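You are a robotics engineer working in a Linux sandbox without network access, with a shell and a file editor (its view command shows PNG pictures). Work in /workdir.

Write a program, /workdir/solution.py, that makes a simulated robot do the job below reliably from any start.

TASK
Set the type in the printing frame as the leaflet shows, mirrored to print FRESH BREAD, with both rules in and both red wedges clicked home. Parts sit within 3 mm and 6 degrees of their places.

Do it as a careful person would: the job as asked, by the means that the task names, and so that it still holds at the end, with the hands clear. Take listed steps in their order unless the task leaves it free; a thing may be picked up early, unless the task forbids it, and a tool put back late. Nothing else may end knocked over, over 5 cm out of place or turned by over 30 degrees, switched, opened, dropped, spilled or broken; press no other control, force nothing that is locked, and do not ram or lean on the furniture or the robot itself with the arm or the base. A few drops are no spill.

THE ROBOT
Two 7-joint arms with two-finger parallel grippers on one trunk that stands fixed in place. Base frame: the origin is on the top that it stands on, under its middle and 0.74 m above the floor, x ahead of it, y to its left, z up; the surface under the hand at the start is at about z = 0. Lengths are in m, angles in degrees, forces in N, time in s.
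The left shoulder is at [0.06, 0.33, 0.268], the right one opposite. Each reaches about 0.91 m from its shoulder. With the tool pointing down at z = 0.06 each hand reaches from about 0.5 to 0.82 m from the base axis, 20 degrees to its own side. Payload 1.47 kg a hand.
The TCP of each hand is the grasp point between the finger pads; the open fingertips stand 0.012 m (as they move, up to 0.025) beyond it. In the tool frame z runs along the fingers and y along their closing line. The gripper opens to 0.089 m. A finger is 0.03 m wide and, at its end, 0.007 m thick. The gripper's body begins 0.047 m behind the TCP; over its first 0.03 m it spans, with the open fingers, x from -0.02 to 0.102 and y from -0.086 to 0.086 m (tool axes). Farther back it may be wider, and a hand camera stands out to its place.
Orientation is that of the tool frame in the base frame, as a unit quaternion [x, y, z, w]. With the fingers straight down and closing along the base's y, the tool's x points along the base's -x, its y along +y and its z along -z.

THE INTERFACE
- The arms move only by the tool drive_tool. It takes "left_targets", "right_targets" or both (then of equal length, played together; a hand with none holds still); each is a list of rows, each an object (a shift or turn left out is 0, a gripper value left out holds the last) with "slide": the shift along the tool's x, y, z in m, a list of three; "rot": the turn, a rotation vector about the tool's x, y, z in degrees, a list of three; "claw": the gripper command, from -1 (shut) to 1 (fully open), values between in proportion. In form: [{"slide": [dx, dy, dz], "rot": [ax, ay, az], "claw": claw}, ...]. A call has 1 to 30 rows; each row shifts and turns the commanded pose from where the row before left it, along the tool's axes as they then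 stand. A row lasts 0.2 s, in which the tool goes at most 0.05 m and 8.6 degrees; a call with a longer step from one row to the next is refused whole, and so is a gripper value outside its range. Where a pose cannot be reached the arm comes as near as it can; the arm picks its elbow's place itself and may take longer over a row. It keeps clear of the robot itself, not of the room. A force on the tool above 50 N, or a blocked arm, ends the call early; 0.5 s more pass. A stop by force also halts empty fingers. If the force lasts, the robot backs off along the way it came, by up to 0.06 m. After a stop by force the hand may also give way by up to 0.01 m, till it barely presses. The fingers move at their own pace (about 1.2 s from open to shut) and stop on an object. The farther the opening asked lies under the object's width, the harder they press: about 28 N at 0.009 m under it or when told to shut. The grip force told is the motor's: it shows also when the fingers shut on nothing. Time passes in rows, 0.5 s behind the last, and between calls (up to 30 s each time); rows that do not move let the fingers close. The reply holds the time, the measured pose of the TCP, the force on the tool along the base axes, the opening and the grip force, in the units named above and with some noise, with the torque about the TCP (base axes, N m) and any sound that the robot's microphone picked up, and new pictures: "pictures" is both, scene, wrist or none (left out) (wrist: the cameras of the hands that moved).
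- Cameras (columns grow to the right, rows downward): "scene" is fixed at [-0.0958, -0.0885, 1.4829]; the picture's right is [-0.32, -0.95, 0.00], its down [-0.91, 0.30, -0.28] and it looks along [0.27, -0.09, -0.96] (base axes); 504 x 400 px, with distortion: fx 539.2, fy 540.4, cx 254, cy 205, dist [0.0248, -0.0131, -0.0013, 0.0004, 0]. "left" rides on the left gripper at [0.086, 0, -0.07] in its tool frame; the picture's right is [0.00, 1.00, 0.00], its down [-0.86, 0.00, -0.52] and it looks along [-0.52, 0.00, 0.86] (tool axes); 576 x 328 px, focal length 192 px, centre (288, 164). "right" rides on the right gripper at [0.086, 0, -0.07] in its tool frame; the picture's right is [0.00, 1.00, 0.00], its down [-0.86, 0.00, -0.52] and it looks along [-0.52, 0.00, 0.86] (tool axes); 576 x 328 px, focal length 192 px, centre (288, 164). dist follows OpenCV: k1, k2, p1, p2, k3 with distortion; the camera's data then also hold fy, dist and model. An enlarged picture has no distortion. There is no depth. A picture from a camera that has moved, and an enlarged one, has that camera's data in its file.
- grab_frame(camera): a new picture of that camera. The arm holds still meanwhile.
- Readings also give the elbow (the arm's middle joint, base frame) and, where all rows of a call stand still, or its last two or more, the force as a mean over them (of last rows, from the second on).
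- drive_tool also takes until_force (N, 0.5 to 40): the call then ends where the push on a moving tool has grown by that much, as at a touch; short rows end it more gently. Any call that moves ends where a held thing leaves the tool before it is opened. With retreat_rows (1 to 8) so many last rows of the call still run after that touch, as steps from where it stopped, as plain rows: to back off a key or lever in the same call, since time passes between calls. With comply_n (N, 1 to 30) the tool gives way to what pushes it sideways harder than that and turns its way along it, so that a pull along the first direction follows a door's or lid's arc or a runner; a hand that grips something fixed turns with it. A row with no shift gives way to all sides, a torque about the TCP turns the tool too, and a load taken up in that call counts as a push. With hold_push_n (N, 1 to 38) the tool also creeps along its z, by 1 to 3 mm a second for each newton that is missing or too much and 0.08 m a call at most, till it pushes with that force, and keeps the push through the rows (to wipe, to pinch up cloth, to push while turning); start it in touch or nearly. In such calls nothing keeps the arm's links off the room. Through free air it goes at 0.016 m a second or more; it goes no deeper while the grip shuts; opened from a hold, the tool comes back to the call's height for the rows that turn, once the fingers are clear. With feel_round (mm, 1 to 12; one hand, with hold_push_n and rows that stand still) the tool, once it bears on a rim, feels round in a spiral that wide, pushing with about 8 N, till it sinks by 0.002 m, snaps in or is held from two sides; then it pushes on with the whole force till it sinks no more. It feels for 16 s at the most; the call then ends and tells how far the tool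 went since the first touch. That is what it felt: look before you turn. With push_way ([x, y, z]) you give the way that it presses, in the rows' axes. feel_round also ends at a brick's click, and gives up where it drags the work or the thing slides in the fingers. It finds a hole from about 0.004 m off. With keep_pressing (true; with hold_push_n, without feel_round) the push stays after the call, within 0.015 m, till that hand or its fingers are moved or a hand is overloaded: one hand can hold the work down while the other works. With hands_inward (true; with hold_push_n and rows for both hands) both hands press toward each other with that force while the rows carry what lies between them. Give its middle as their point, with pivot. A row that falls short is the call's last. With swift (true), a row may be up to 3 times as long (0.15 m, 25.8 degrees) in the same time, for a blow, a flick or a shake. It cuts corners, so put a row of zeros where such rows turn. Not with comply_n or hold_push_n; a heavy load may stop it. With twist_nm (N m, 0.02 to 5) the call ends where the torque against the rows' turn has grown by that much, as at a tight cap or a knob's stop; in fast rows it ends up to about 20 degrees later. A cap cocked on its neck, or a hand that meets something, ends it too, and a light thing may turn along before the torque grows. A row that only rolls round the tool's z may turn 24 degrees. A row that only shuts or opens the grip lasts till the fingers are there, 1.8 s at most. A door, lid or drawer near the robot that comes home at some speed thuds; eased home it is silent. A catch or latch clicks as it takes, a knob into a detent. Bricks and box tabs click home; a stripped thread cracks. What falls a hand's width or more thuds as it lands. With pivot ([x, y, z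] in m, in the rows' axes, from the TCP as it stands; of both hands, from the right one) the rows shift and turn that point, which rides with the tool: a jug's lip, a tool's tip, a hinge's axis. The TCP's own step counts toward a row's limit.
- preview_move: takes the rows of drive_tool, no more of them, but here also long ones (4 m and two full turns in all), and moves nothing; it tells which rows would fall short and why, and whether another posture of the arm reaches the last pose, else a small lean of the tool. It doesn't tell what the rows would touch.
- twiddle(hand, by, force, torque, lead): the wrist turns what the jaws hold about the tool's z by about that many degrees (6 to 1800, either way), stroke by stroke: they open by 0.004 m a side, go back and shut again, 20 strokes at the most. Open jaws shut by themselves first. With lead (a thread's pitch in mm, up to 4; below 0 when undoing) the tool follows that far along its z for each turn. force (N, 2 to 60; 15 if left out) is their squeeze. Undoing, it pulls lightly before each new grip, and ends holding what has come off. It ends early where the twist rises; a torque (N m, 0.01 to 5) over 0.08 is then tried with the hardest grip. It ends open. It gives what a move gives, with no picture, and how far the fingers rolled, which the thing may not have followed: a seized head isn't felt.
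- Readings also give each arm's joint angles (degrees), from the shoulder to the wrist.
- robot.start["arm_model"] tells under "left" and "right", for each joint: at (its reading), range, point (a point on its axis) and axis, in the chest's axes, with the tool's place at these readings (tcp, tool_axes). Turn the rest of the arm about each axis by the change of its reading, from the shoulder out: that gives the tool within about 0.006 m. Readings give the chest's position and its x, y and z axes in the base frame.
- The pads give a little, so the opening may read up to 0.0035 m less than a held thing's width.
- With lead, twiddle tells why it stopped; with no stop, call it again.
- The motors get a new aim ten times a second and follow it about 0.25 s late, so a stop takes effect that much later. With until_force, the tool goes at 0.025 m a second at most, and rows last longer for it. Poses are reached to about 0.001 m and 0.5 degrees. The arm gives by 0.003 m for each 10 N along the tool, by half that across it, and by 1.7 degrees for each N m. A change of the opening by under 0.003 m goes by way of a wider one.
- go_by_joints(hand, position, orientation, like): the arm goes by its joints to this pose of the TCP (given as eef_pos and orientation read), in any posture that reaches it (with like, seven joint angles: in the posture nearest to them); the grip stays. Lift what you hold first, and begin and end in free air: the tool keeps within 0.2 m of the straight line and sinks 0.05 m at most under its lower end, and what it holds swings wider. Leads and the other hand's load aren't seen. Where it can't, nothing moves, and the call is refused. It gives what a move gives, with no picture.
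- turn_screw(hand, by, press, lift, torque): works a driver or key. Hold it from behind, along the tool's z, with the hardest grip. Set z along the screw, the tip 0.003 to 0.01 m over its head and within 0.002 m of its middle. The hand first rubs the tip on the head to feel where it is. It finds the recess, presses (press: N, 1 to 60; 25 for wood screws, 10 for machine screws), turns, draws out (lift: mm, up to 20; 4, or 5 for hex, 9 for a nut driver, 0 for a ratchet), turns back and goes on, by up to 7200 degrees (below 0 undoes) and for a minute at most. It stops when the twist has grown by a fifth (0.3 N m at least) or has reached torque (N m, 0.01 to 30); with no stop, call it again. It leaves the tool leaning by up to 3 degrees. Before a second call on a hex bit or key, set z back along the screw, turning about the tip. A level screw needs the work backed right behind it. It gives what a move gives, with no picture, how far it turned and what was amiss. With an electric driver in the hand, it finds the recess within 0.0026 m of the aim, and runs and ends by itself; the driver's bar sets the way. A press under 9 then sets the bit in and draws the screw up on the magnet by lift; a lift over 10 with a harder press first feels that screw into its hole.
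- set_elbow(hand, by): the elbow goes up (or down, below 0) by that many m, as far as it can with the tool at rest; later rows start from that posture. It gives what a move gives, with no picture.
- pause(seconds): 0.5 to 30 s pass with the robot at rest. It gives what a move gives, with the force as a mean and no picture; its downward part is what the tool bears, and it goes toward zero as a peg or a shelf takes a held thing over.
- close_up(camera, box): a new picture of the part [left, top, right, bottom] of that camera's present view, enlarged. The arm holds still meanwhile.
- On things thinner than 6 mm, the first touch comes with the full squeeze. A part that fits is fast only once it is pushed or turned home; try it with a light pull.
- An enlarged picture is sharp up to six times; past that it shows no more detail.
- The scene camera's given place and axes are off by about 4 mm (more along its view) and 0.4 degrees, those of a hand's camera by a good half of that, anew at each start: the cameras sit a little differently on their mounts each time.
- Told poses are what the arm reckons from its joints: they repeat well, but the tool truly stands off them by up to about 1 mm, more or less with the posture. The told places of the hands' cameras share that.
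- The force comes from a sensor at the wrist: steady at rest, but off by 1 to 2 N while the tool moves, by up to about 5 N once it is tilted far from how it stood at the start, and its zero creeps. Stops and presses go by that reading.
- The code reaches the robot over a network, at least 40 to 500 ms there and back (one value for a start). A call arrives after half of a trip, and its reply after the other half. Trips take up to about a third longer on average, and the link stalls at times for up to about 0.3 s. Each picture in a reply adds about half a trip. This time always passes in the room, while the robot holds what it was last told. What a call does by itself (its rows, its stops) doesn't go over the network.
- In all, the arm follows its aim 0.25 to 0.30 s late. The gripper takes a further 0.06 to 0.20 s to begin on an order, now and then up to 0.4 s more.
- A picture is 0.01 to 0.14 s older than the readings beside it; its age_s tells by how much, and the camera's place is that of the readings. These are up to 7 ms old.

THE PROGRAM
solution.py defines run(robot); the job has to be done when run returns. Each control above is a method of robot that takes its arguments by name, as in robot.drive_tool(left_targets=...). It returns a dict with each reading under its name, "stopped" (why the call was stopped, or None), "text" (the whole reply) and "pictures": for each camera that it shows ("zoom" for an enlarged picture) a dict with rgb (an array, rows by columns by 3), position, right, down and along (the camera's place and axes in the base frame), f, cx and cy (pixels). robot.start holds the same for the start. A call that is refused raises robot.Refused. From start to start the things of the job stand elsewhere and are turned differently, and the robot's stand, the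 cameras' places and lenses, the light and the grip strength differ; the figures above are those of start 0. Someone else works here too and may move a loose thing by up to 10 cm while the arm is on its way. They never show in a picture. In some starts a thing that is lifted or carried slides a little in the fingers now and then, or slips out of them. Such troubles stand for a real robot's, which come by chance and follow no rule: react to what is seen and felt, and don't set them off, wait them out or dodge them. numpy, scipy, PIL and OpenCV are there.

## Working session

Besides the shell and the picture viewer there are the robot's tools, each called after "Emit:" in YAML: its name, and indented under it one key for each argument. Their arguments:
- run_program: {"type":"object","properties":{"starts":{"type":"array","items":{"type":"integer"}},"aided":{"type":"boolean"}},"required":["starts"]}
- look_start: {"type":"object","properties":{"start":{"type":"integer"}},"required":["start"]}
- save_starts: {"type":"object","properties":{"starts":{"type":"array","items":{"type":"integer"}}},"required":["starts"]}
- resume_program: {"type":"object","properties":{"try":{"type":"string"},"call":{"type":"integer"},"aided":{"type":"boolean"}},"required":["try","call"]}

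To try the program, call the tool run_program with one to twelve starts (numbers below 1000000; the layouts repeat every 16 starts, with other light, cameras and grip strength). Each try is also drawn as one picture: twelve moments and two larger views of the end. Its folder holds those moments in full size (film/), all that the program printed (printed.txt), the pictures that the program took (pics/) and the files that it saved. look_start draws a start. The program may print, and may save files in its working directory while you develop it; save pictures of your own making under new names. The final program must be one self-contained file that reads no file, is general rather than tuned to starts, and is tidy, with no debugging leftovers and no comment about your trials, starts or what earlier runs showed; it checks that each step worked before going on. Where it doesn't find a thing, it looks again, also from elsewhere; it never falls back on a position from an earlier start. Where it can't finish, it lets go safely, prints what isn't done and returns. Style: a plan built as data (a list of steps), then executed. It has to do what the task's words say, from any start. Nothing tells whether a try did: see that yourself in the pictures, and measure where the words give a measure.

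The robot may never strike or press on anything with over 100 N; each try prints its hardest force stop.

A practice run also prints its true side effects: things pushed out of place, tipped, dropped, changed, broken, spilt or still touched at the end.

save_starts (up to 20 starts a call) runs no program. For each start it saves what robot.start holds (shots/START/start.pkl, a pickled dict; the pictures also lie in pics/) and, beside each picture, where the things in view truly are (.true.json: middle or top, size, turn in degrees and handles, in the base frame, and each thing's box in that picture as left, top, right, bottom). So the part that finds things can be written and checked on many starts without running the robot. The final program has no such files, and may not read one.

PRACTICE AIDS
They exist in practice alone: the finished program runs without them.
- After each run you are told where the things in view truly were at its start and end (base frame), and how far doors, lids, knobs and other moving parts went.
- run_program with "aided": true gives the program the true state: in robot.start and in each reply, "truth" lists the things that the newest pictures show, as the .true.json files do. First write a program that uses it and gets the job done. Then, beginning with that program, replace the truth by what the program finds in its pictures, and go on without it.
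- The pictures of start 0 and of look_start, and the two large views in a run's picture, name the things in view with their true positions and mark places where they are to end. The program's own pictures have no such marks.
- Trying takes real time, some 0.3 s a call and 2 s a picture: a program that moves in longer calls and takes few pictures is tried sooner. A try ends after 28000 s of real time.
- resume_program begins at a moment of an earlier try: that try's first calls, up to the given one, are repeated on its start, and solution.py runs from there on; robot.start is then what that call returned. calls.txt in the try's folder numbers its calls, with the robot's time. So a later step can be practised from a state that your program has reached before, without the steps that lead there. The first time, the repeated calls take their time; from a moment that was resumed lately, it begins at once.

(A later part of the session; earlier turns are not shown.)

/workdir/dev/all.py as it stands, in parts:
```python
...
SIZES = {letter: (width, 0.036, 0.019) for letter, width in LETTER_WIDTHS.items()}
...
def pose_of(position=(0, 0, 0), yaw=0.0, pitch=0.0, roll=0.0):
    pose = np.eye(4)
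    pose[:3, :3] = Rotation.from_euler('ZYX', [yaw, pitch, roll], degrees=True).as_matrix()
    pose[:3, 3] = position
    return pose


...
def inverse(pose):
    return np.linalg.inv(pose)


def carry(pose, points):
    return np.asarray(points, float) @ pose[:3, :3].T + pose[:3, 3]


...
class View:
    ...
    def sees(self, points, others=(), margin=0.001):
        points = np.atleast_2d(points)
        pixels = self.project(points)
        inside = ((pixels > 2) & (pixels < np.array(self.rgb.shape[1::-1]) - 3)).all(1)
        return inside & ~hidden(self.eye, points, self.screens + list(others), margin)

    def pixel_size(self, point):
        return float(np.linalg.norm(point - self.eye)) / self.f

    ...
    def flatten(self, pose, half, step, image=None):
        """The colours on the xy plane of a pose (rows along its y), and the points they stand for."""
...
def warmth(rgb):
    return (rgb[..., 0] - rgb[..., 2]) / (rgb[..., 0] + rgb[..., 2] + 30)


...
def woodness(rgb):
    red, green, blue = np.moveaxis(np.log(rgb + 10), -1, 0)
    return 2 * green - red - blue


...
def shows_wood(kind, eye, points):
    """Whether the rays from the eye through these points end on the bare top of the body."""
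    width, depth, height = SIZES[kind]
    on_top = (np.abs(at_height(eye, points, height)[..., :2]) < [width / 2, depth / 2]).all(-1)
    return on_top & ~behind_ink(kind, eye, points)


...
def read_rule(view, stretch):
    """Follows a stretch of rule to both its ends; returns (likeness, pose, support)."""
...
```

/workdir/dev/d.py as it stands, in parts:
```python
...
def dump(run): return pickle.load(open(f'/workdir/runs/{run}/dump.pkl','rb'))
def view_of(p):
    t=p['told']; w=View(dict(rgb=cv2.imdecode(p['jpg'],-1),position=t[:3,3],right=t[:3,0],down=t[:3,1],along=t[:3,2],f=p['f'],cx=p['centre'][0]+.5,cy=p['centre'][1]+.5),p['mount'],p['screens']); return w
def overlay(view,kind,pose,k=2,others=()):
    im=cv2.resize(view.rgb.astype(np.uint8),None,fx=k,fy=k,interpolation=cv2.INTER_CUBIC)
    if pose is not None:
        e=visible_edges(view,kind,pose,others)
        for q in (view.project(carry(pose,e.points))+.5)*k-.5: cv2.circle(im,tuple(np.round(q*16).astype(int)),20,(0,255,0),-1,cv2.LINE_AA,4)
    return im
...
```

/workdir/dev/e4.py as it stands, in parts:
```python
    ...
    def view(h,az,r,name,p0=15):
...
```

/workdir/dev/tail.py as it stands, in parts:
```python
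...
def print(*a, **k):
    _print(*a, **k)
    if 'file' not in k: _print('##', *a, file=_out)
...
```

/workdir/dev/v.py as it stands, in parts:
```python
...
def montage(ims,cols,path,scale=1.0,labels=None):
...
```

```bash
cd /workdir/runs; for r in 211; do echo "=== $r"; cut -c1-210 030_start$r/log.txt | grep -v "identify.*None" | grep -B7 -A30 "^## Trouble"; done; for r in 200 207; do echo "=== $r"; cut -c1-210 030_start$r/log.txt | grep -v "identify.*None" | grep -B8 -A8 "^## Trouble"; done
```

```text
=== 211
> set_part (the wedge in the far row) t=651 cpu=29 sw [1, 20]
> find_parts (None) t=651 cpu=29 sw [1, 20]
> pick (Move(2.0 left Hold(kind='wedge', face='foot', turn=0, pitch=0, slant=0, depth=0.007, slide=0.0) <0.1819 0.2050 0.0007 y124.5 t0.0> <0.3361 0.2764 0.0080 y-89.9 t0.0>)) t=651 cpu=29 sw [1, 20]
  < identify (left, wedge, [0.18 0.21 0.  ]) -> Part(wedge <0.1815 0.2054 0.0001 y124.6 t0.1>)
    drive 6 {'until_force': 6} <0.1847 0.2006 0.0403 y124.7 t179.9> F [-1.8, 0.5, 0.5] w 0.0468 row 6 (left hand): TOUCH 
> insert (left, the wedge in the far row) t=666 cpu=29 sw [60, 20]
    drive 25 {} <0.2294 0.2086 0.0779 y166.9 t179.7> F [-0.1, 0.4, 0.4] w 0.0 row 9 (left hand): the held thing left the tool 
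## Trouble with the wedge in the far row: the wedge slipped out of the fingers.
    straighten left [37.9, -79.3, -43.9, 131.5, -61.3, 105.4, 53.9] -> [-79.9, -38.1, 19.0, 137.8, 15.6, 64.2, -13.2] 4.1s None
> find_parts ([0.23 0.21 0.08]) t=680 cpu=29 sw [19, 20]
> examine (wedge, [0.19 0.19 0.  ]) t=687 cpu=31 sw [48, 20]
    fallen wedge [165, 166, 167, 168] 0.992 left side <0.1838 0.1929 -0.0002 y-142.3 t0.7> | left side 0.993 t2, left side 0.993 t2, left side 0.992 t1, left side 0.988 t4, right side 0.988 t4, left side 0.987 
> pick (Move(3.5 right Hold(kind='wedge', face='foot', turn=270, pitch=-12, slant=0, depth=0.007, slide=0.0) <0.2022 -0.2799 -0.0002 y-73.9 t0.0> <0.2600 -0.0600 0.0000 y-0.0 t0.0>)) t=727 cpu=40 sw [29, 20]
  < identify (right, wedge, [ 0.2  -0.28 -0.  ]) -> Part(wedge <0.2013 -0.2795 -0.0014 y106.0 t0.4>)
    drive 7 {'until_force': 6} <0.2061 -0.2783 0.0382 y-163.9 t168.0> F [0.0, 0.6, 0.4] w 0.0308  
> put_down (right, <0.2600 -0.0600 0.0000 y-0.0 t0.0>) t=742 cpu=40 sw [29, 22]
    drive 14 {'until_force': 4} <0.2602 -0.0539 0.0424 y-89.6 t167.9> F [-0.1, 0.7, 1.1] w 0.02 row 11 (right hand): TOUCH 
> find_parts ([ 0.26 -0.06  0.  ]) t=755 cpu=40 sw [29, 42]
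  < identify (left, type, [ 0.35 -0.05  0.  ]) -> Part(P <0.3550 -0.0527 0.0036 y-172.9 t0.4>)
  < identify (left, type, [ 0.35 -0.05  0.  ]) -> Part(P <0.3550 -0.0526 0.0035 y-172.9 t0.4>)
> examine (wedge, [ 0.26 -0.06  0.  ]) t=768 cpu=42 sw [9, 7]
    fallen wedge [174, 175, 176, 177] 0.996 foot <0.2599 -0.0585 0.0031 y0.5 t0.6> | foot 0.996 t1, foot 0.996 t1, foot 0.996 t1, foot 0.996 t1, foot 0.996 t1, foot 0.992 t4, foot 0.989 t6
> find_parts (None) t=799 cpu=49 sw [29, 34]
> pick (Move(0.5 left Hold(kind='wedge', face='foot', turn=180, pitch=0, slant=0, depth=0.007, slide=0.0) <0.2599 -0.0585 0.0031 y0.5 t0.0> <0.3361 0.2764 0.0080 y-89.9 t0.0>)) t=812 cpu=49 sw [29, 4]
  < identify (left, wedge, [ 0.26 -0.06  0.  ]) -> Part(wedge <0.2600 -0.0583 0.0040 y0.6 t0.2>)
    drive 6 {'until_force': 6} <0.2542 -0.0588 0.0428 y-179.3 t179.8> F [-0.2, -0.1, 0.7] w 0.0468  
> insert (left, the wedge in the far row) t=828 cpu=50 sw [22, 4]
    fit sight_load wedge pic 179 [-0.27 -0.88 -0.54] [ 0.18 -0.33  0.12] sup 1.00
    fit sight_frame frame pic 180 [ 0.93  0.32 -0.03] [-0.1  -0.03  0.23] sup 0.93
    drive 4 {'until_force': 6} <0.3373 0.2818 0.0611 y90.4 t179.7> F [-0.1, 0.1, 0.4] w 0.036  
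    settle [-0.11 -0.13 -0.53] [ 0.04  0.22 -0.21] 0.0s
    drive 10 {'until_force': 8} <0.3367 0.2822 0.0492 y90.4 t179.6> F [0.4, 0.7, 0.3] w 0.036  
    drive 7 {'until_force': 4} <0.3370 0.2821 0.0459 y90.4 t180.0> F [0.2, 0.6, 0.5] w 0.036 row 6 (left hand): TOUCH ['heard: snap']
  < insert  -> Part(wedge <0.3362 0.2758 0.0073 y-89.5 t0.4>)
    fit sight_frame frame pic 181 [0.84 0.36 0.03] [-0.08  0.02  0.2 ] sup 0.95
    fit shows_seated wedge pic 182 [0.46 0.36 0.97] [-0.11  0.11  0.06] sup 1.00
  < sits_well (left, the wedge in the far row) -> True
> set_part (the wedge in the near row) t=846 cpu=50 sw [10, 4]
> find_parts (None) t=846 cpu=50 sw [10, 4]
    unreachable left [ -9.59   0.28   0.09 -80.  ] -> [-47.92   0.18   0.04  85.63   0.    -0.     0.  ]
> pick (Move(2.0 left Hold(kind='wedge', face='left side', turn=270, pitch=0, slant=0, depth=0.007, slide=0.0) <0.1756 0.1865 0.0097 y-142.3 t90.0> <0.2300 0.0404 0.0100 y90.0 t90.0>)) t=846 cpu=71 sw [10, 4]
    sketch wedge [183] {'height': 0.0005} 0.999 left side <0.1842 0.1927 -0.0003 y-141.9 t0.8>
    drive 6 {'until_force': 6} <0.1841 0.1924 0.0384 y128.2 t179.7> F [-0.2, 0.2, 0.3] w 0.032  
> put_down (left, <0.2300 0.0404 0.0100 y90.0 t90.0>) t=887 cpu=71 sw [54, 4]
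    drive 15 {'until_force': 4} <0.2294 0.0297 0.0605 y0.0 t179.6> F [-0.5, 0.5, -0.1] w 0.0 row 1 (left hand): the held thing left the tool 
## Trouble with the wedge in the near row: the wedge slipped out of the fingers.
    straighten left [20.9, -64.4, -44.8, 133.4, -50.3, 88.6, 43.7] -> [-79.7, -38.1, 18.5, 137.8, 15.4, 64.4, -13.5] 3.0s None
> find_parts ([0.23 0.03 0.06]) t=908 cpu=72 sw [18, 4]
> examine (wedge, [0.23 0.07 0.  ]) t=914 cpu=73 sw [18, 47]
    fallen wedge [186, 187, 188, 189] 0.998 left side <0.2255 0.0640 -0.0008 y-79.4 t0.2> | left side 0.998 t0, left side 0.998 t1, left side 0.998 t0, right side 0.992 t2, left side 0.992 t1, left side 0.991 t
> examine (type, [ 0.35 -0.03  0.  ]) t=951 cpu=80 sw [17, 58]
> examine (type, [ 0.35 -0.04  0.  ]) t=951 cpu=80 sw [17, 58]
> pick (Move(0.7 left Hold(kind='wedge', face='left side', turn=90, pitch=0, slant=0, depth=0.007, slide=0.0) <0.2274 0.0538 0.0092 y-79.4 t90.0> <0.2900 0.0404 0.0100 y90.0 t90.0>)) t=990 cpu=104 sw [17, 12]
    sketch wedge [190] {'height': 0.0005} 0.999 left side <0.2253 0.0636 -0.0007 y-79.4 t0.3>
    drive 7 {'until_force': 6} <0.2254 0.0636 0.0371 y10.8 t179.8> F [-0.3, 0.0, 0.4] w 0.0317  
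> put_down (left, <0.2900 0.0404 0.0100 y90.0 t90.0>) t=1009 cpu=104 sw [52, 12]
    drive 15 {'until_force': 4} <0.2903 0.0298 0.0369 y179.9 t179.9> F [-0.3, 0.0, 0.6] w 0.0209 row 14 (left hand): TOUCH 
> find_parts ([0.29 0.04 0.01]) t=1025 cpu=104 sw [87, 12]
  < identify (right, type, [ 0.36 -0.05  0.  ]) -> Part(P <0.3555 -0.0541 0.0031 y-173.3 t0.6>)
  < identify (right, type, [ 0.35 -0.05  0.  ]) -> Part(P <0.3555 -0.0543 0.0029 y-173.3 t0.6>)
> examine (wedge, [0.29 0.04 0.  ]) t=1037 cpu=105 sw [21, 73]
    fallen wedge [195, 196, 197, 198] 0.998 left side <0.2889 0.0298 -0.0008 y90.2 t0.2> | left side 0.998 t0, left side 0.998 t0, left side 0.998 t1, right side 0.990 t5, left side 0.990 t7, left side 0.987 t2
    straighten right [-161.2, 62.8, 135.8, 133.7, -49.0, 87.3, 42.7] -> [-80.4, -38.3, 18.9, 137.5, 15.4, 64.9, -13.4] 3.9s None
> find_parts (None) t=1093 cpu=112 sw [19, 19]
> pick (Move(12.7 right Hold(kind='wedge', face='right side', turn=180, pitch=-30, slant=0, depth=0.007, slide=0.0) <0.2889 0.0402 0.0092 y-89.8 t90.0> <0.2300 0.0300 0.0000 y90.0 t0.0>)) t=1093 cpu=113 sw [19,
    sketch wedge [199] {'height': 0.0005} 0.998 left side <0.2888 0.0303 -0.0007 y90.4 t0.3>
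    drive 7 {'until_force': 6} <0.2892 0.0161 0.0313 y90.4 t149.9> F [-0.7, 0.1, 0.2] w 0.0468  
> put_down (right, <0.2300 0.0300 0.0000 y90.0 t0.0>) t=1110 cpu=113 sw [19, 90]
    drive 14 {'until_force': 4} <0.2309 0.0089 0.0253 y-90.0 t119.9> F [-1.0, 0.1, 0.8] w 0.036 row 13 (right hand): TOUCH 
> find_parts ([0.23 0.03 0.  ]) t=1129 cpu=113 sw [19, 146]
> examine (wedge, [0.23 0.03 0.  ]) t=1134 cpu=114 sw [19, 117]
    straighten right [-139.4, -23.6, 61.4, 109.4, -151.6, -69.7, 150.5] -> [-80.8, -38.5, 19.2, 137.7, 15.6, 64.8, -13.5] 6.1s None
    fallen wedge [203, 204, 205, 206] 0.600 near end <0.2401 -0.0270 -0.0181 y164.7 t26.9> | near end 0.600 t27, near end 0.598 t25, near end 0.593 t17, near end 0.589 t18, near end 0.577 t19, near end 0.576 t2
> examine (wedge, [0.23 0.03 0.  ]) t=1176 cpu=123 sw [17, 104]
    straighten right [-160.1, 64.2, 135.5, 133.7, -50.0, 88.1, 43.3] -> [-80.7, -38.6, 19.1, 137.9, 16.0, 64.5, -14.1] 4.9s None
    fallen wedge [207, 208, 209, 210] 0.607 near end <0.2425 -0.0293 -0.0193 y177.1 t32.1> | near end 0.607 t32, near end 0.590 t31, near end 0.573 t27, near end 0.567 t29, near end 0.566 t23, near end 0.561 t1
=== 200
> set_part (the F in the far row) t=125 cpu=17 sw [19, 10]
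> find_parts (None) t=125 cpu=17 sw [19, 10]
> pick (Move(1.2 right Hold(kind='F', face='foot', turn=0, pitch=0, slant=0, depth=0.007, slide=0.0) <0.4045 -0.2930 0.0015 y-176.6 t8.6> <0.3363 -0.0695 0.0080 y-89.9 t0.0>)) t=126 cpu=17 sw [19, 10]
    sketch F [95] {'height': 0.0005} 0.942 foot <0.4042 -0.2930 0.0017 y-177.0 t7.3>
    drive 6 {'until_force': 6} <0.4115 -0.2923 0.0378 y-177.2 t172.6> F [-0.4, -0.5, 0.1] w 0.0468  
> insert (right, the F in the far row) t=138 cpu=17 sw [19, 15]
    fit sight_load F pic 96 [-4.83 -0.96  3.11] [-0.4   7.44  0.23] sup 1.00
    fit sight_frame frame pic 97 [-0.33 -0.12 -0.17] [-0.11 -0.11 -0.05] sup 0.79
## Trouble with the F in the far row: the F sits too deep in the fingers.
> put_down (right, <0.4700 -0.1500 0.0000 y-0.0 t0.0>) t=141 cpu=18 sw [19, 32]
    drive 15 {'until_force': 4} <0.4674 -0.1493 0.0337 y-0.4 t172.5> F [-0.5, -0.3, -0.4] w 0.036 row 13 (right hand): TOUCH 
> find_parts ([ 0.47 -0.15  0.  ]) t=154 cpu=18 sw [19, 30]
  < identify (right, type, [ 0.47 -0.15  0.  ]) -> Part(F <0.4698 -0.1497 0.0001 y-0.2 t0.4>)
> examine (type, [ 0.34 -0.24  0.  ]) t=161 cpu=18 sw [19, 18]
> pick (Move(1.2 right Hold(kind='F', face='foot', turn=0, pitch=0, slant=0, depth=0.007, slide=0.0) <0.4698 -0.1497 0.0001 y-0.2 t0.0> <0.3363 -0.0695 0.0080 y-89.9 t0.0>)) t=161 cpu=18 sw [19, 18]
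  < identify (right, type, [ 0.47 -0.15  0.  ]) -> Part(F <0.4696 -0.1496 0.0001 y-0.3 t0.1>)
    drive 6 {'until_force': 6} <0.4655 -0.1499 0.0372 y-0.1 t179.7> F [-0.5, -0.5, -0.1] w 0.0471  
=== 207
> set_part (the R in the near row) t=452 cpu=26 sw [14, 20]
> find_parts (None) t=452 cpu=26 sw [14, 20]
> pick (Move(3.4 right Hold(kind='R', face='foot', turn=0, pitch=-12, slant=0, depth=0.007, slide=0.0) <0.4249 -0.3434 0.0004 y86.0 t11.7> <0.1832 -0.1389 0.0080 y-90.1 t0.0>)) t=452 cpu=26 sw [14, 20]
    sketch R [129] {'height': 0.0005} 0.982 foot <0.4254 -0.3393 0.0007 y87.0 t11.9>
    drive 7 {'until_force': 6} <0.4254 -0.3383 0.0375 y87.0 t179.7> F [0.0, 0.1, 0.2] w 0.0474  
> insert (right, the R in the near row) t=470 cpu=27 sw [14, 34]
    fit sight_load R pic 130 [-2.55  0.74  2.58] [-0.5   0.55  0.35] sup 0.74
    fit sight_frame frame pic 131 [ 0.13  0.31 -0.28] [-0.02 -0.02 -0.06] sup 0.83
## Trouble with the R in the near row: the R sits too deep in the fingers.
> put_down (right, <0.3500 -0.1800 0.0000 y-0.0 t0.0>) t=478 cpu=28 sw [14, 41]
    drive 14 {'until_force': 4} <0.3462 -0.1802 0.0346 y-0.3 t167.2> F [-0.2, 0.5, 1.1] w 0.0358 row 12 (right hand): TOUCH 
> find_parts ([ 0.35 -0.18  0.  ]) t=494 cpu=28 sw [14, 5]
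  < identify (right, type, [ 0.35 -0.18  0.  ]) -> Part(R <0.3505 -0.1801 0.0003 y-0.4 t0.3>)
> examine (type, [ 0.26 -0.34  0.  ]) t=502 cpu=29 sw [14, 28]
> pick (Move(1.0 right Hold(kind='R', face='foot', turn=180, pitch=0, slant=0, depth=0.007, slide=0.0) <0.3505 -0.1801 0.0003 y-0.4 t0.0> <0.1832 -0.1389 0.0080 y-90.1 t0.0>)) t=502 cpu=29 sw [14, 28]
  < identify (right, type, [ 0.35 -0.18  0.  ]) -> Part(R <0.3506 -0.1797 0.0003 y-0.4 t0.5>)
    drive 6 {'until_force': 6} <0.3503 -0.1798 0.0373 y179.5 t179.8> F [0.0, 0.2, 0.3] w 0.0474  
```

```bash
cd /workdir/runs; cut -c1-210 030_start211/log.txt | grep -v "identify.*None" | sed -n '/t=1176/,$p' | head -50; grep -n "Part(rule" 030_start205/log.txt | cut -c1-200; cat ../dev/d.py
```

```text
> examine (wedge, [0.23 0.03 0.  ]) t=1176 cpu=123 sw [17, 104]
    straighten right [-160.1, 64.2, 135.5, 133.7, -50.0, 88.1, 43.3] -> [-80.7, -38.6, 19.1, 137.9, 16.0, 64.5, -14.1] 4.9s None
    fallen wedge [207, 208, 209, 210] 0.607 near end <0.2425 -0.0293 -0.0193 y177.1 t32.1> | near end 0.607 t32, near end 0.590 t31, near end 0.573 t27, near end 0.567 t29, near end 0.566 t23, near end 0.561 t1
> examine (type, [ 0.35 -0.04  0.  ]) t=1226 cpu=131 sw [16, 82]
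> examine (type, [ 0.35 -0.04  0.  ]) t=1226 cpu=131 sw [16, 82]
    straighten right [-160.8, 62.9, 135.9, 133.7, -49.1, 87.5, 43.3] -> [-80.8, -38.6, 19.4, 137.6, 15.8, 64.9, -13.5] 4.3s None
  < identify (left, type, [ 0.36 -0.05  0.  ]) -> Part(P <0.3554 -0.0530 0.0039 y-173.0 t0.4>)
> examine (wedge, [0.31 0.01 0.  ]) t=1253 cpu=132 sw [62, 19]
    fallen wedge [216, 217, 218, 219] 0.996 foot <0.3151 0.0146 -0.0004 y90.3 t0.2> | foot 0.997 t0, foot 0.997 t0, foot 0.997 t0, foot 0.996 t0, foot 0.996 t0, foot 0.994 t2, foot 0.988 t5
    straighten right [-160.9, 62.6, 135.4, 133.8, -49.2, 87.2, 43.2] -> [-80.6, -38.2, 19.4, 137.7, 15.6, 64.6, -13.4] 3.9s None
> find_parts (None) t=1300 cpu=139 sw [21, 19]
> pick (Move(0.3 left Hold(kind='wedge', face='foot', turn=180, pitch=0, slant=0, depth=0.007, slide=0.0) <0.3151 0.0146 -0.0004 y-89.7 t0.0> <0.2821 0.2808 0.0080 y-89.9 t0.0>)) t=1300 cpu=139 sw [21, 19]
  < identify (left, wedge, [ 0.32  0.01 -0.  ]) -> Part(wedge <0.3152 0.0143 0.0001 y90.7 t0.2>)
    drive 7 {'until_force': 6} <0.3159 0.0214 0.0386 y90.6 t179.8> F [-0.1, -0.1, 0.5] w 0.0468  
> insert (left, the wedge in the near row) t=1317 cpu=139 sw [102, 19]
    fit sight_load wedge pic 221 [ 0.09 -0.79 -1.22] [ 0.03 -0.41 -0.01] sup 1.00
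    fit sight_frame frame pic 222 [0.54 0.74 0.19] [-0.02 -0.03  0.21] sup 0.96
    drive 4 {'until_force': 6} <0.2832 0.2867 0.0623 y90.6 t179.5> F [-0.3, 0.2, 0.2] w 0.036  
    settle [-0.16  0.12 -0.75] [ 0.38  0.06 -0.35] 0.0s
    drive 10 {'until_force': 8} <0.2835 0.2867 0.0507 y90.6 t179.6> F [0.1, 0.4, 0.3] w 0.036  
    drive 7 {'until_force': 4} <0.2831 0.2867 0.0469 y90.6 t179.7> F [-0.5, 0.0, -1.1] w 0.036 row 5 (left hand): TOUCH ['heard: snap']
  < insert  -> Part(wedge <0.2826 0.2801 0.0076 y-89.4 t0.4>)
    fit sight_frame frame pic 223 [0.77 0.61 0.  ] [-0.08 -0.03  0.22] sup 0.95
    fit shows_seated wedge pic 224 [0.39 0.05 0.56] [-0.18  0.12  0.21] sup 1.00
  < sits_well (left, the wedge in the near row) -> True
> set_part (the rule in the far slot) t=1334 cpu=139 sw [33, 19]
> find_parts (None) t=1334 cpu=139 sw [33, 19]
> pick (Move(0.2 left Hold(kind='rule', face='foot', turn=180, pitch=0, slant=0, depth=0.007, slide=0.0) <0.4053 0.3376 0.0013 y-27.1 t0.0> <0.3794 0.1943 0.0080 y-89.9 t0.0>)) t=1334 cpu=139 sw [33, 19]
    drive 6 {'until_force': 6} <0.4045 0.3385 0.0371 y152.8 t179.7> F [0.2, 0.2, 0.2] w 0.0229  
> insert (left, the rule in the far slot) t=1349 cpu=140 sw [54, 19]
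    fit sight_load rule pic 226 [ 0.7  -0.36  0.08] [ 0.03 -0.09  0.31] sup 0.96
    fit sight_frame frame pic 227 [ 0.47 -0.13 -0.16] [-0.12 -0.01  0.18] sup 0.49
    drive 4 {'until_force': 6} <0.3800 0.1947 0.0603 y90.0 t179.6> F [-0.1, 0.5, -0.4] w 0.0121  
    settle [ 0.05 -0.33 -0.58] [-0.25  0.16 -0.04] 1.1s
    drive 10 {'until_force': 4} <0.3802 0.1955 0.0468 y90.0 t179.6> F [0.1, 0.4, 0.4] w 0.0121  
    drive 7 {'until_force': 4} <0.3802 0.1952 0.0452 y90.2 t179.5> F [0.4, -0.1, 1.0] w 0.0121 row 4 (left hand): TOUCH 
  < insert  -> Part(rule <0.3796 0.1947 0.0083 y-89.5 t0.4>)
    fit sight_frame frame pic 228 [0.57 0.18 0.18] [-0.11 -0.02  0.2 ] sup 0.20
    fit shows_seated rule pic 229 [ 1.05 -0.07  1.48] [-0.12 -0.64 -0.18] sup 1.00
  < sits_well (left, the rule in the far slot) -> True
> set_part (the rule in the near slot) t=1366 cpu=140 sw [54, 19]
> find_parts (None) t=1366 cpu=140 sw [54, 19]
> pick (Move(1.2 left Hold(kind='rule', face='foot', turn=180, pitch=0, slant=0, depth=0.007, slide=0.0) <0.1405 0.0830 -0.0008 y-102.9 t0.0> <0.2393 0.1941 0.0080 y-89.9 t0.0>)) t=1366 cpu=140 sw [54, 19]
    drive 7 {'until_force': 6} <0.1414 0.0829 0.0371 y76.9 t179.8> F [0.0, 0.4, 0.6] w 0.0229  
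> insert (left, the rule in the near slot) t=1381 cpu=140 sw [52, 19]
    fit sight_load rule pic 231 [ 0.31 -0.42  0.16] [0.02 0.1  0.26] sup 0.95
    fit sight_frame frame pic 232 [0.14 0.32 0.3 ] [ 0.   -0.02  0.2 ] sup 0.55
    drive 4 {'until_force': 6} <0.2398 0.1940 0.0598 y90.2 t179.7> F [-0.2, -0.1, 0.2] w 0.0121  
    settle [ 0.16  0.27 -0.65] [ 0.1   0.12 -0.14] 0.0s
    drive 10 {'until_force': 4} <0.2397 0.1937 0.0479 y90.2 t179.7> F [0.2, 0.0, 0.2] w 0.0121  
12:  < identify (right, type, [ 0.46 -0.27  0.  ]) -> Part(rule <0.4075 -0.2632 -0.0024 y163.1 t1.0>)
17:  < identify (right, type, [0.51 0.   0.  ]) -> Part(rule <0.4613 0.0259 -0.0012 y153.5 t1.2>)
36:  < identify (right, type, [ 0.23 -0.39  0.  ]) -> Part(rule <0.2344 -0.4630 0.0003 y89.6 t3.5>)
52:  < identify (right, type, [ 0.46 -0.28  0.  ]) -> Part(rule <0.4059 -0.2593 -0.0010 y163.0 t0.7>)
54:  < identify (right, type, [ 0.45 -0.28  0.  ]) -> Part(rule <0.4059 -0.2593 -0.0010 y163.0 t0.8>)
57:  < identify (right, type, [ 0.45 -0.28  0.  ]) -> Part(rule <0.4059 -0.2593 -0.0010 y163.0 t0.7>)
302:  < insert  -> Part(rule <0.3801 -0.1054 0.0076 y-90.0 t0.8>)
347:  < insert  -> Part(rule <0.2409 -0.1061 0.0087 y-89.9 t0.2>)
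from all import *
import pickle,glob,v
np.set_printoptions(precision=2, suppress=True, linewidth=220, legacy='1.25')
def dump(run): return pickle.load(open(f'/workdir/runs/{run}/dump.pkl','rb'))
def view_of(p):
    t=p['told']; w=View(dict(rgb=cv2.imdecode(p['jpg'],-1),position=t[:3,3],right=t[:3,0],down=t[:3,1],along=t[:3,2],f=p['f'],cx=p['centre'][0]+.5,cy=p['centre'][1]+.5),p['mount'],p['screens']); return w
def overlay(view,kind,pose,k=2,others=()):
    im=cv2.resize(view.rgb.astype(np.uint8),None,fx=k,fy=k,interpolation=cv2.INTER_CUBIC)
    if pose is not None:
        e=visible_edges(view,kind,pose,others)
        for q in (view.project(carry(pose,e.points))+.5)*k-.5: cv2.circle(im,tuple(np.round(q*16).astype(int)),20,(0,255,0),-1,cv2.LINE_AA,4)
    return im
def show(run,nums,path='/tmp/a.png',cols=2,scale=0.6):
    D=dump(run); ims=[]
    for n in nums:
        f=[x for x in D['fits'] if x[2]==n]; w=view_of(D['pics'][n])
        ims.append(overlay(w,f[-1][1],f[-1][4]) if f else overlay(w,None,None))
    v.montage(ims,cols,path,scale,nums)
if __name__=='__main__':
    import sys; show(sys.argv[1],list(map(int,sys.argv[2].split(','))),cols=int(sys.argv[3]) if len(sys.argv)>3 else 2,scale=float(sys.argv[4]) if len(sys.argv)>4 else 0.6)
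```

```bash
cd /workdir/dev; python3 d.py 030_start211 200,201,202,203,204,205,206,207,208 3 0.6; cp /tmp/a.png /tmp/b.png; python3 - <<'E'
from d import *
D=dump('030_start205')
for i,p in enumerate(D['pics']):
    if 175<i<200: print(i,p['who'],p['tool'][:3,3].round(3))
E
```

```text
176 ['scan', 'find_parts'] [ 0.39 -0.1   0.15]
177 ['look', 'identify'] [ 0.39 -0.1   0.15]
178 ['look', 'identify'] [ 0.39 -0.1   0.15]
179 ['look', 'identify'] [ 0.39 -0.1   0.15]
180 ['look', 'identify'] [ 0.39 -0.1   0.15]
181 ['scan', 'find_parts'] [ 0.39 -0.1   0.15]
182 ['look', 'identify'] [ 0.39 -0.1   0.15]
183 ['look', 'identify'] [ 0.39 -0.1   0.15]
184 ['look', 'identify'] [ 0.39 -0.1   0.15]
185 ['look', 'identify'] [ 0.39 -0.1   0.15]
186 ['look', 'identify'] [ 0.39 -0.1   0.15]
187 ['look', 'sight_part'] [ 0.41 -0.26  0.08]
188 ['look', 'sight_load'] [ 0.38 -0.1   0.09]
189 ['look', 'sight_frame'] [ 0.38 -0.1   0.09]
190 ['look', 'sight_frame'] [ 0.38 -0.11  0.09]
191 ['look', 'sits_well'] [ 0.38 -0.11  0.09]
192 ['look', 'sight_part'] [ 0.24 -0.47  0.08]
193 ['scan', 'find_parts'] [ 0.25 -0.46  0.15]
194 ['scan', 'find_parts'] [ 0.25 -0.46  0.15]
195 ['scan', 'find_parts'] [ 0.25 -0.46  0.15]
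196 ['look', 'identify'] [ 0.25 -0.46  0.15]
197 ['scan', 'find_parts'] [ 0.23 -0.48  0.15]
198 ['scan', 'find_parts'] [ 0.23 -0.48  0.15]
199 ['scan', 'find_parts'] [ 0.23 -0.45  0.15]
```

View /tmp/b.png

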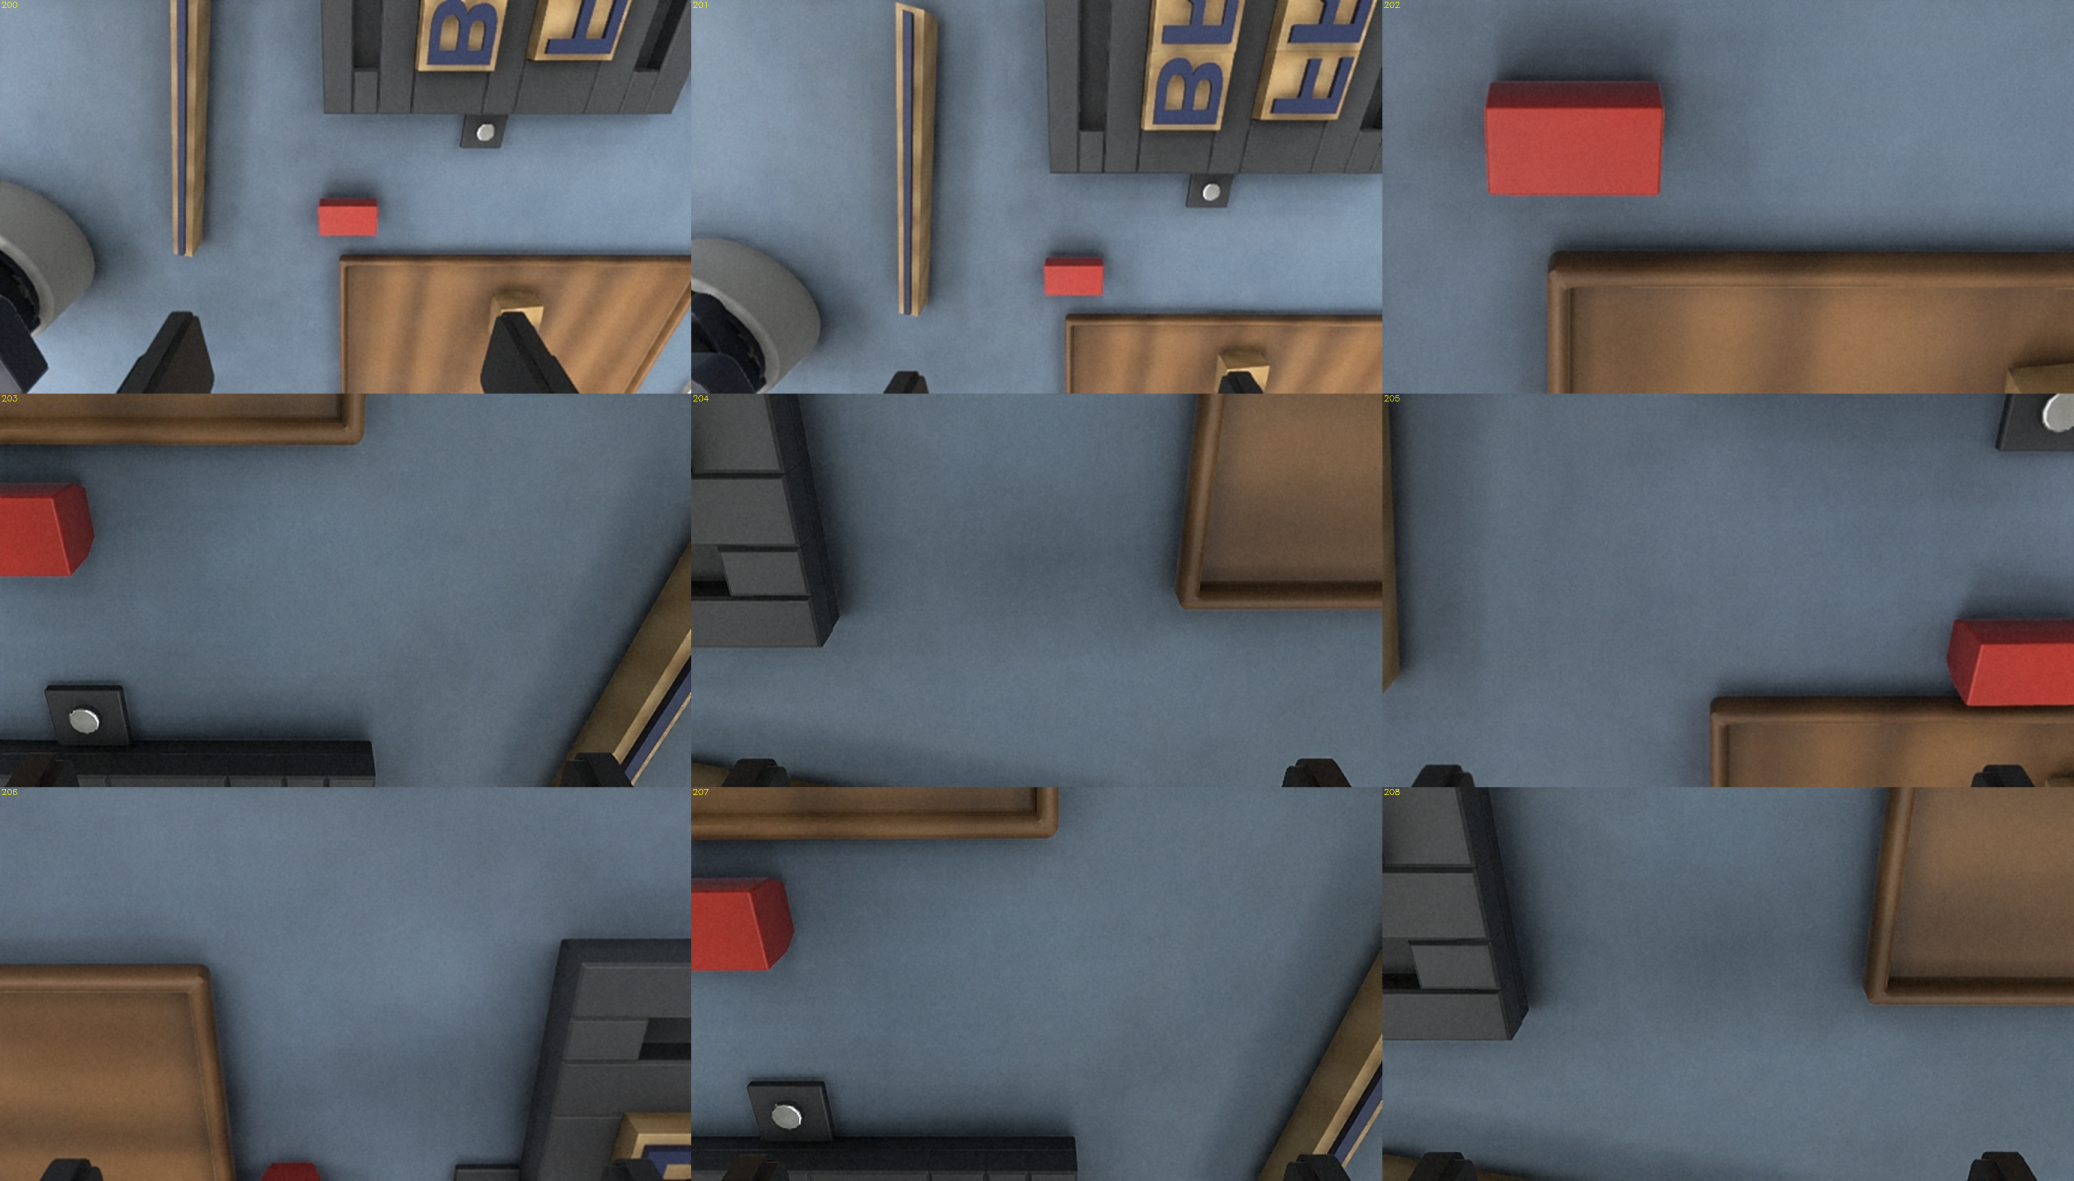

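```bash
cd /workdir/dev; cat > t61.py <<'E'
from d import *
D=dump('030_start205')
w=view_of(D['pics'][192])
like,pose,sup=read_rule(w,pose_of((0.2344,-0.463,0.0003),89.6)); print(like,sup,pose[:3,3])
ims=[overlay(w,'rule',pose)]
for i,p in enumerate(D['pics'][:110]):
    if p['who'][1]=='identify':
        x=view_of(p); pts=carry(pose_of((0.2344,-0.463,0.02),89.6),[[-.08,0,0],[.08,0,0]])
        if x.sees(pts).all():
            l,q,s=read_rule(x,pose_of((0.2344,-0.463,0.0003),89.6)); print(i,l,s,q[:3,3]); ims.append(overlay(x,'rule',q))
v.montage(ims[:4],2,'/tmp/a.png',0.6,list(range(4)))
E
python3 t61.py
```

```text
0.7105676148476765 0.5934065934065934 [ 0.23 -0.46  0.  ]
74 0.8670442223660045 0.5 [ 0.23 -0.46 -0.  ]
```

View /tmp/a.png

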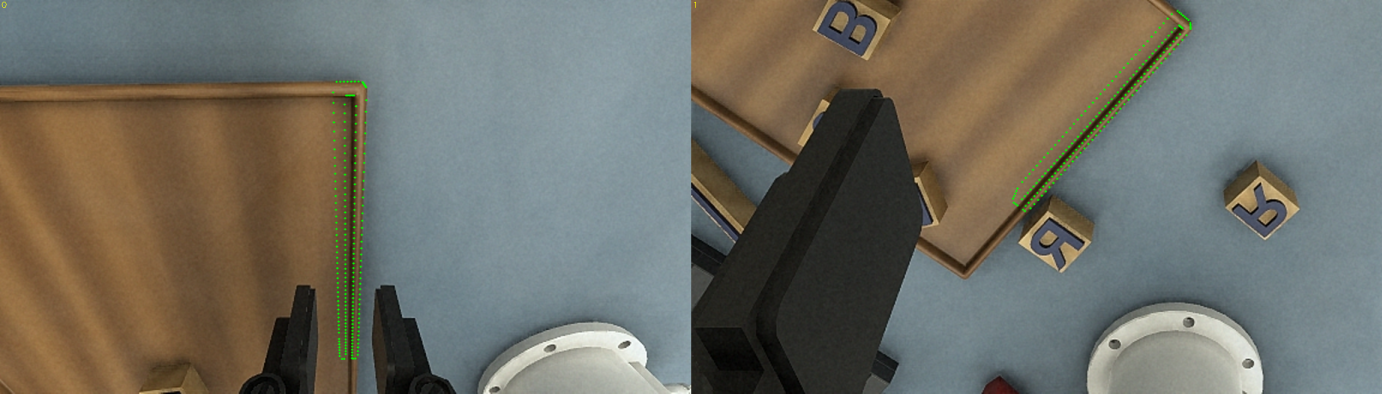

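```bash
cd /workdir/dev; cat > t62.py <<'E'
from d import *
import re,os
def cool(view,kind,pose):
    width, depth, height = SIZES[kind]
    rgb, points = view.flatten(pose @ pose_of((0, 0, height)), (width / 2 - 0.001, depth / 2 - 0.001), 0.0005)
    seen = view.sees(points.reshape(-1, 3), margin=-0.0005)
    wood = shows_wood(kind, carry(inverse(pose), view.eye), carry(inverse(pose), points)).ravel()
    w=warmth(rgb).ravel(); g=woodness(rgb).ravel()
    return np.median(w[seen&wood]),np.percentile(w[seen&~wood],30)
out=[]
for run in sorted(glob.glob('/workdir/runs/030_*')+glob.glob('/workdir/runs/025_*')):
    run=os.path.basename(run); D=dump(run); txt=open(f'/workdir/runs/{run}/log.txt').read()
    rules={m for m in re.findall(r'Part\(rule <(\S+) (\S+) (\S+) y(\S+) t',txt.split('> set_part')[0])}
    done=set()
    for x,y,z,yaw in rules:
        g=pose_of((float(x),float(y),0),float(yaw))
        for i,p in enumerate(D['pics']):
            if i in done or p['who'][1] not in('identify','sight_part') or (p['who'][1]=='identify' and i>115): continue
            t=p['told']; loc=(np.r_[g[:2,3],0.02]-t[:3,3])@t[:3,:3]
            if loc[2]<0.02: continue
            px=p['centre']+p['f']*loc[:2]/loc[2]
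            if np.abs(px-[576,328]).max()>400: continue
            w=view_of(p)
            if w.sees(carry(g,[[-.06,0,.02],[0,0,.02],[.06,0,.02]])).sum()<2 or w.pixel_size(g[:3,3])<0.00017: continue
            l,q,s=read_rule(w,g)
            if l>0.65: done.add(i); out.append((*cool(w,'rule',q),l,s,w.pixel_size(g[:3,3])*1000,run,i,p['who'][1]))
out.sort(key=lambda o:o[0]-o[1])
for o in out[:14]+out[-3:]: print(' '.join('%.2f'%x for x in o[:5]),*o[5:])
print(len(out), 'ink max', sorted(round(float(o[1]),2) for o in out)[-10:])
print('like sight', sorted(round(o[2],2) for o in out if o[7]=='sight_part')[:10])
E
time python3 t62.py
```

```text
0.22 0.26 0.84 0.30 0.41 030_start205 73 identify
0.22 0.26 0.87 0.50 0.79 030_start205 74 identify
0.25 0.28 0.88 0.44 1.00 030_start205 40 identify
0.25 0.28 0.88 0.50 1.03 030_start205 38 identify
0.25 0.28 0.88 0.49 1.00 030_start205 17 identify
0.25 0.28 0.88 0.53 1.03 030_start205 14 identify
0.26 0.27 0.89 0.40 0.55 030_start205 13 identify
0.26 0.27 0.89 0.46 0.55 030_start205 37 identify
0.26 0.27 0.88 0.33 0.56 030_start205 15 identify
0.26 0.24 0.71 0.58 0.69 030_start205 192 sight_part
0.17 0.03 0.98 1.00 1.12 025_start163 99 identify
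0.17 0.03 0.97 1.00 1.12 025_start163 91 identify
0.20 0.03 0.96 0.59 0.99 025_start171 33 identify
0.12 -0.05 0.97 1.00 0.95 030_start208 38 identify
0.22 -0.22 0.86 0.75 0.47 030_start208 27 identify
0.22 -0.22 0.90 0.98 0.47 030_start208 29 identify
0.31 -0.21 0.89 0.38 0.45 025_start171 59 identify
180 ink max [0.24, 0.26, 0.26, 0.27, 0.27, 0.27, 0.28, 0.28, 0.28, 0.28]
like sight [0.71, 0.72, 0.79, 0.82, 0.84, 0.85, 0.87, 0.87, 0.88, 0.88]
real	0m45.427s
user	0m42.561s
sys	0m1.078s
```

```bash
cd /workdir/dev; sed -i 's/return np.median(w\[seen&wood\]),np.percentile(w\[seen&~wood\],30)/return w[seen\&wood].mean(),w[seen\&~wood].mean()/' t62.py; python3 t62.py; sed -n '/^def likeness/,/^# ---/p' p3_vision.py
```

```text
0.23 0.30 0.87 0.50 0.79 030_start205 74 identify
0.24 0.28 0.84 0.30 0.41 030_start205 73 identify
0.25 0.30 0.88 0.50 1.03 030_start205 38 identify
0.26 0.30 0.88 0.53 1.03 030_start205 14 identify
0.25 0.30 0.88 0.44 1.00 030_start205 40 identify
0.26 0.30 0.88 0.49 1.00 030_start205 17 identify
0.26 0.29 0.89 0.40 0.55 030_start205 13 identify
0.26 0.29 0.89 0.46 0.55 030_start205 37 identify
0.26 0.29 0.88 0.33 0.56 030_start205 15 identify
0.25 0.27 0.71 0.58 0.69 030_start205 192 sight_part
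0.17 0.06 0.98 1.00 1.12 025_start163 99 identify
0.17 0.06 0.97 1.00 1.12 025_start163 91 identify
0.12 -0.00 0.73 0.00 0.40 030_start209 23 identify
0.20 0.07 0.96 0.59 0.99 025_start171 33 identify
0.22 -0.11 0.98 0.85 0.43 025_start164 16 identify
0.22 -0.12 0.90 0.98 0.47 030_start208 29 identify
0.31 -0.03 0.89 0.38 0.45 025_start171 59 identify
180 ink max [0.27, 0.28, 0.29, 0.29, 0.29, 0.3, 0.3, 0.3, 0.3, 0.3]
like sight [0.71, 0.72, 0.79, 0.82, 0.84, 0.85, 0.87, 0.87, 0.88, 0.88]
def likeness(view, kind, pose):
    """How well the colours on top of a letter or rule agree with its ink, from -1 to 1."""
    width, depth, height = SIZES[kind]
    rgb, points = view.flatten(pose @ pose_of((0, 0, height)), (width / 2 - 0.001, depth / 2 - 0.001), 0.0005)
    seen = view.sees(points.reshape(-1, 3), margin=-0.0005)
    wood = shows_wood(kind, carry(inverse(pose), view.eye), carry(inverse(pose), points))
    wood = cv2.GaussianBlur(wood.astype(np.float32), (0, 0), 1.0).ravel()[seen]
    if seen.mean() < 0.6 or wood.std() < 0.05:
        return 0.0
    return float(np.nan_to_num(np.corrcoef(wood, (rgb[..., 0] - 0.7 * rgb[..., 2]).ravel()[seen])[0, 1]))


# ---------------------------------------------------------------- finding things
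```

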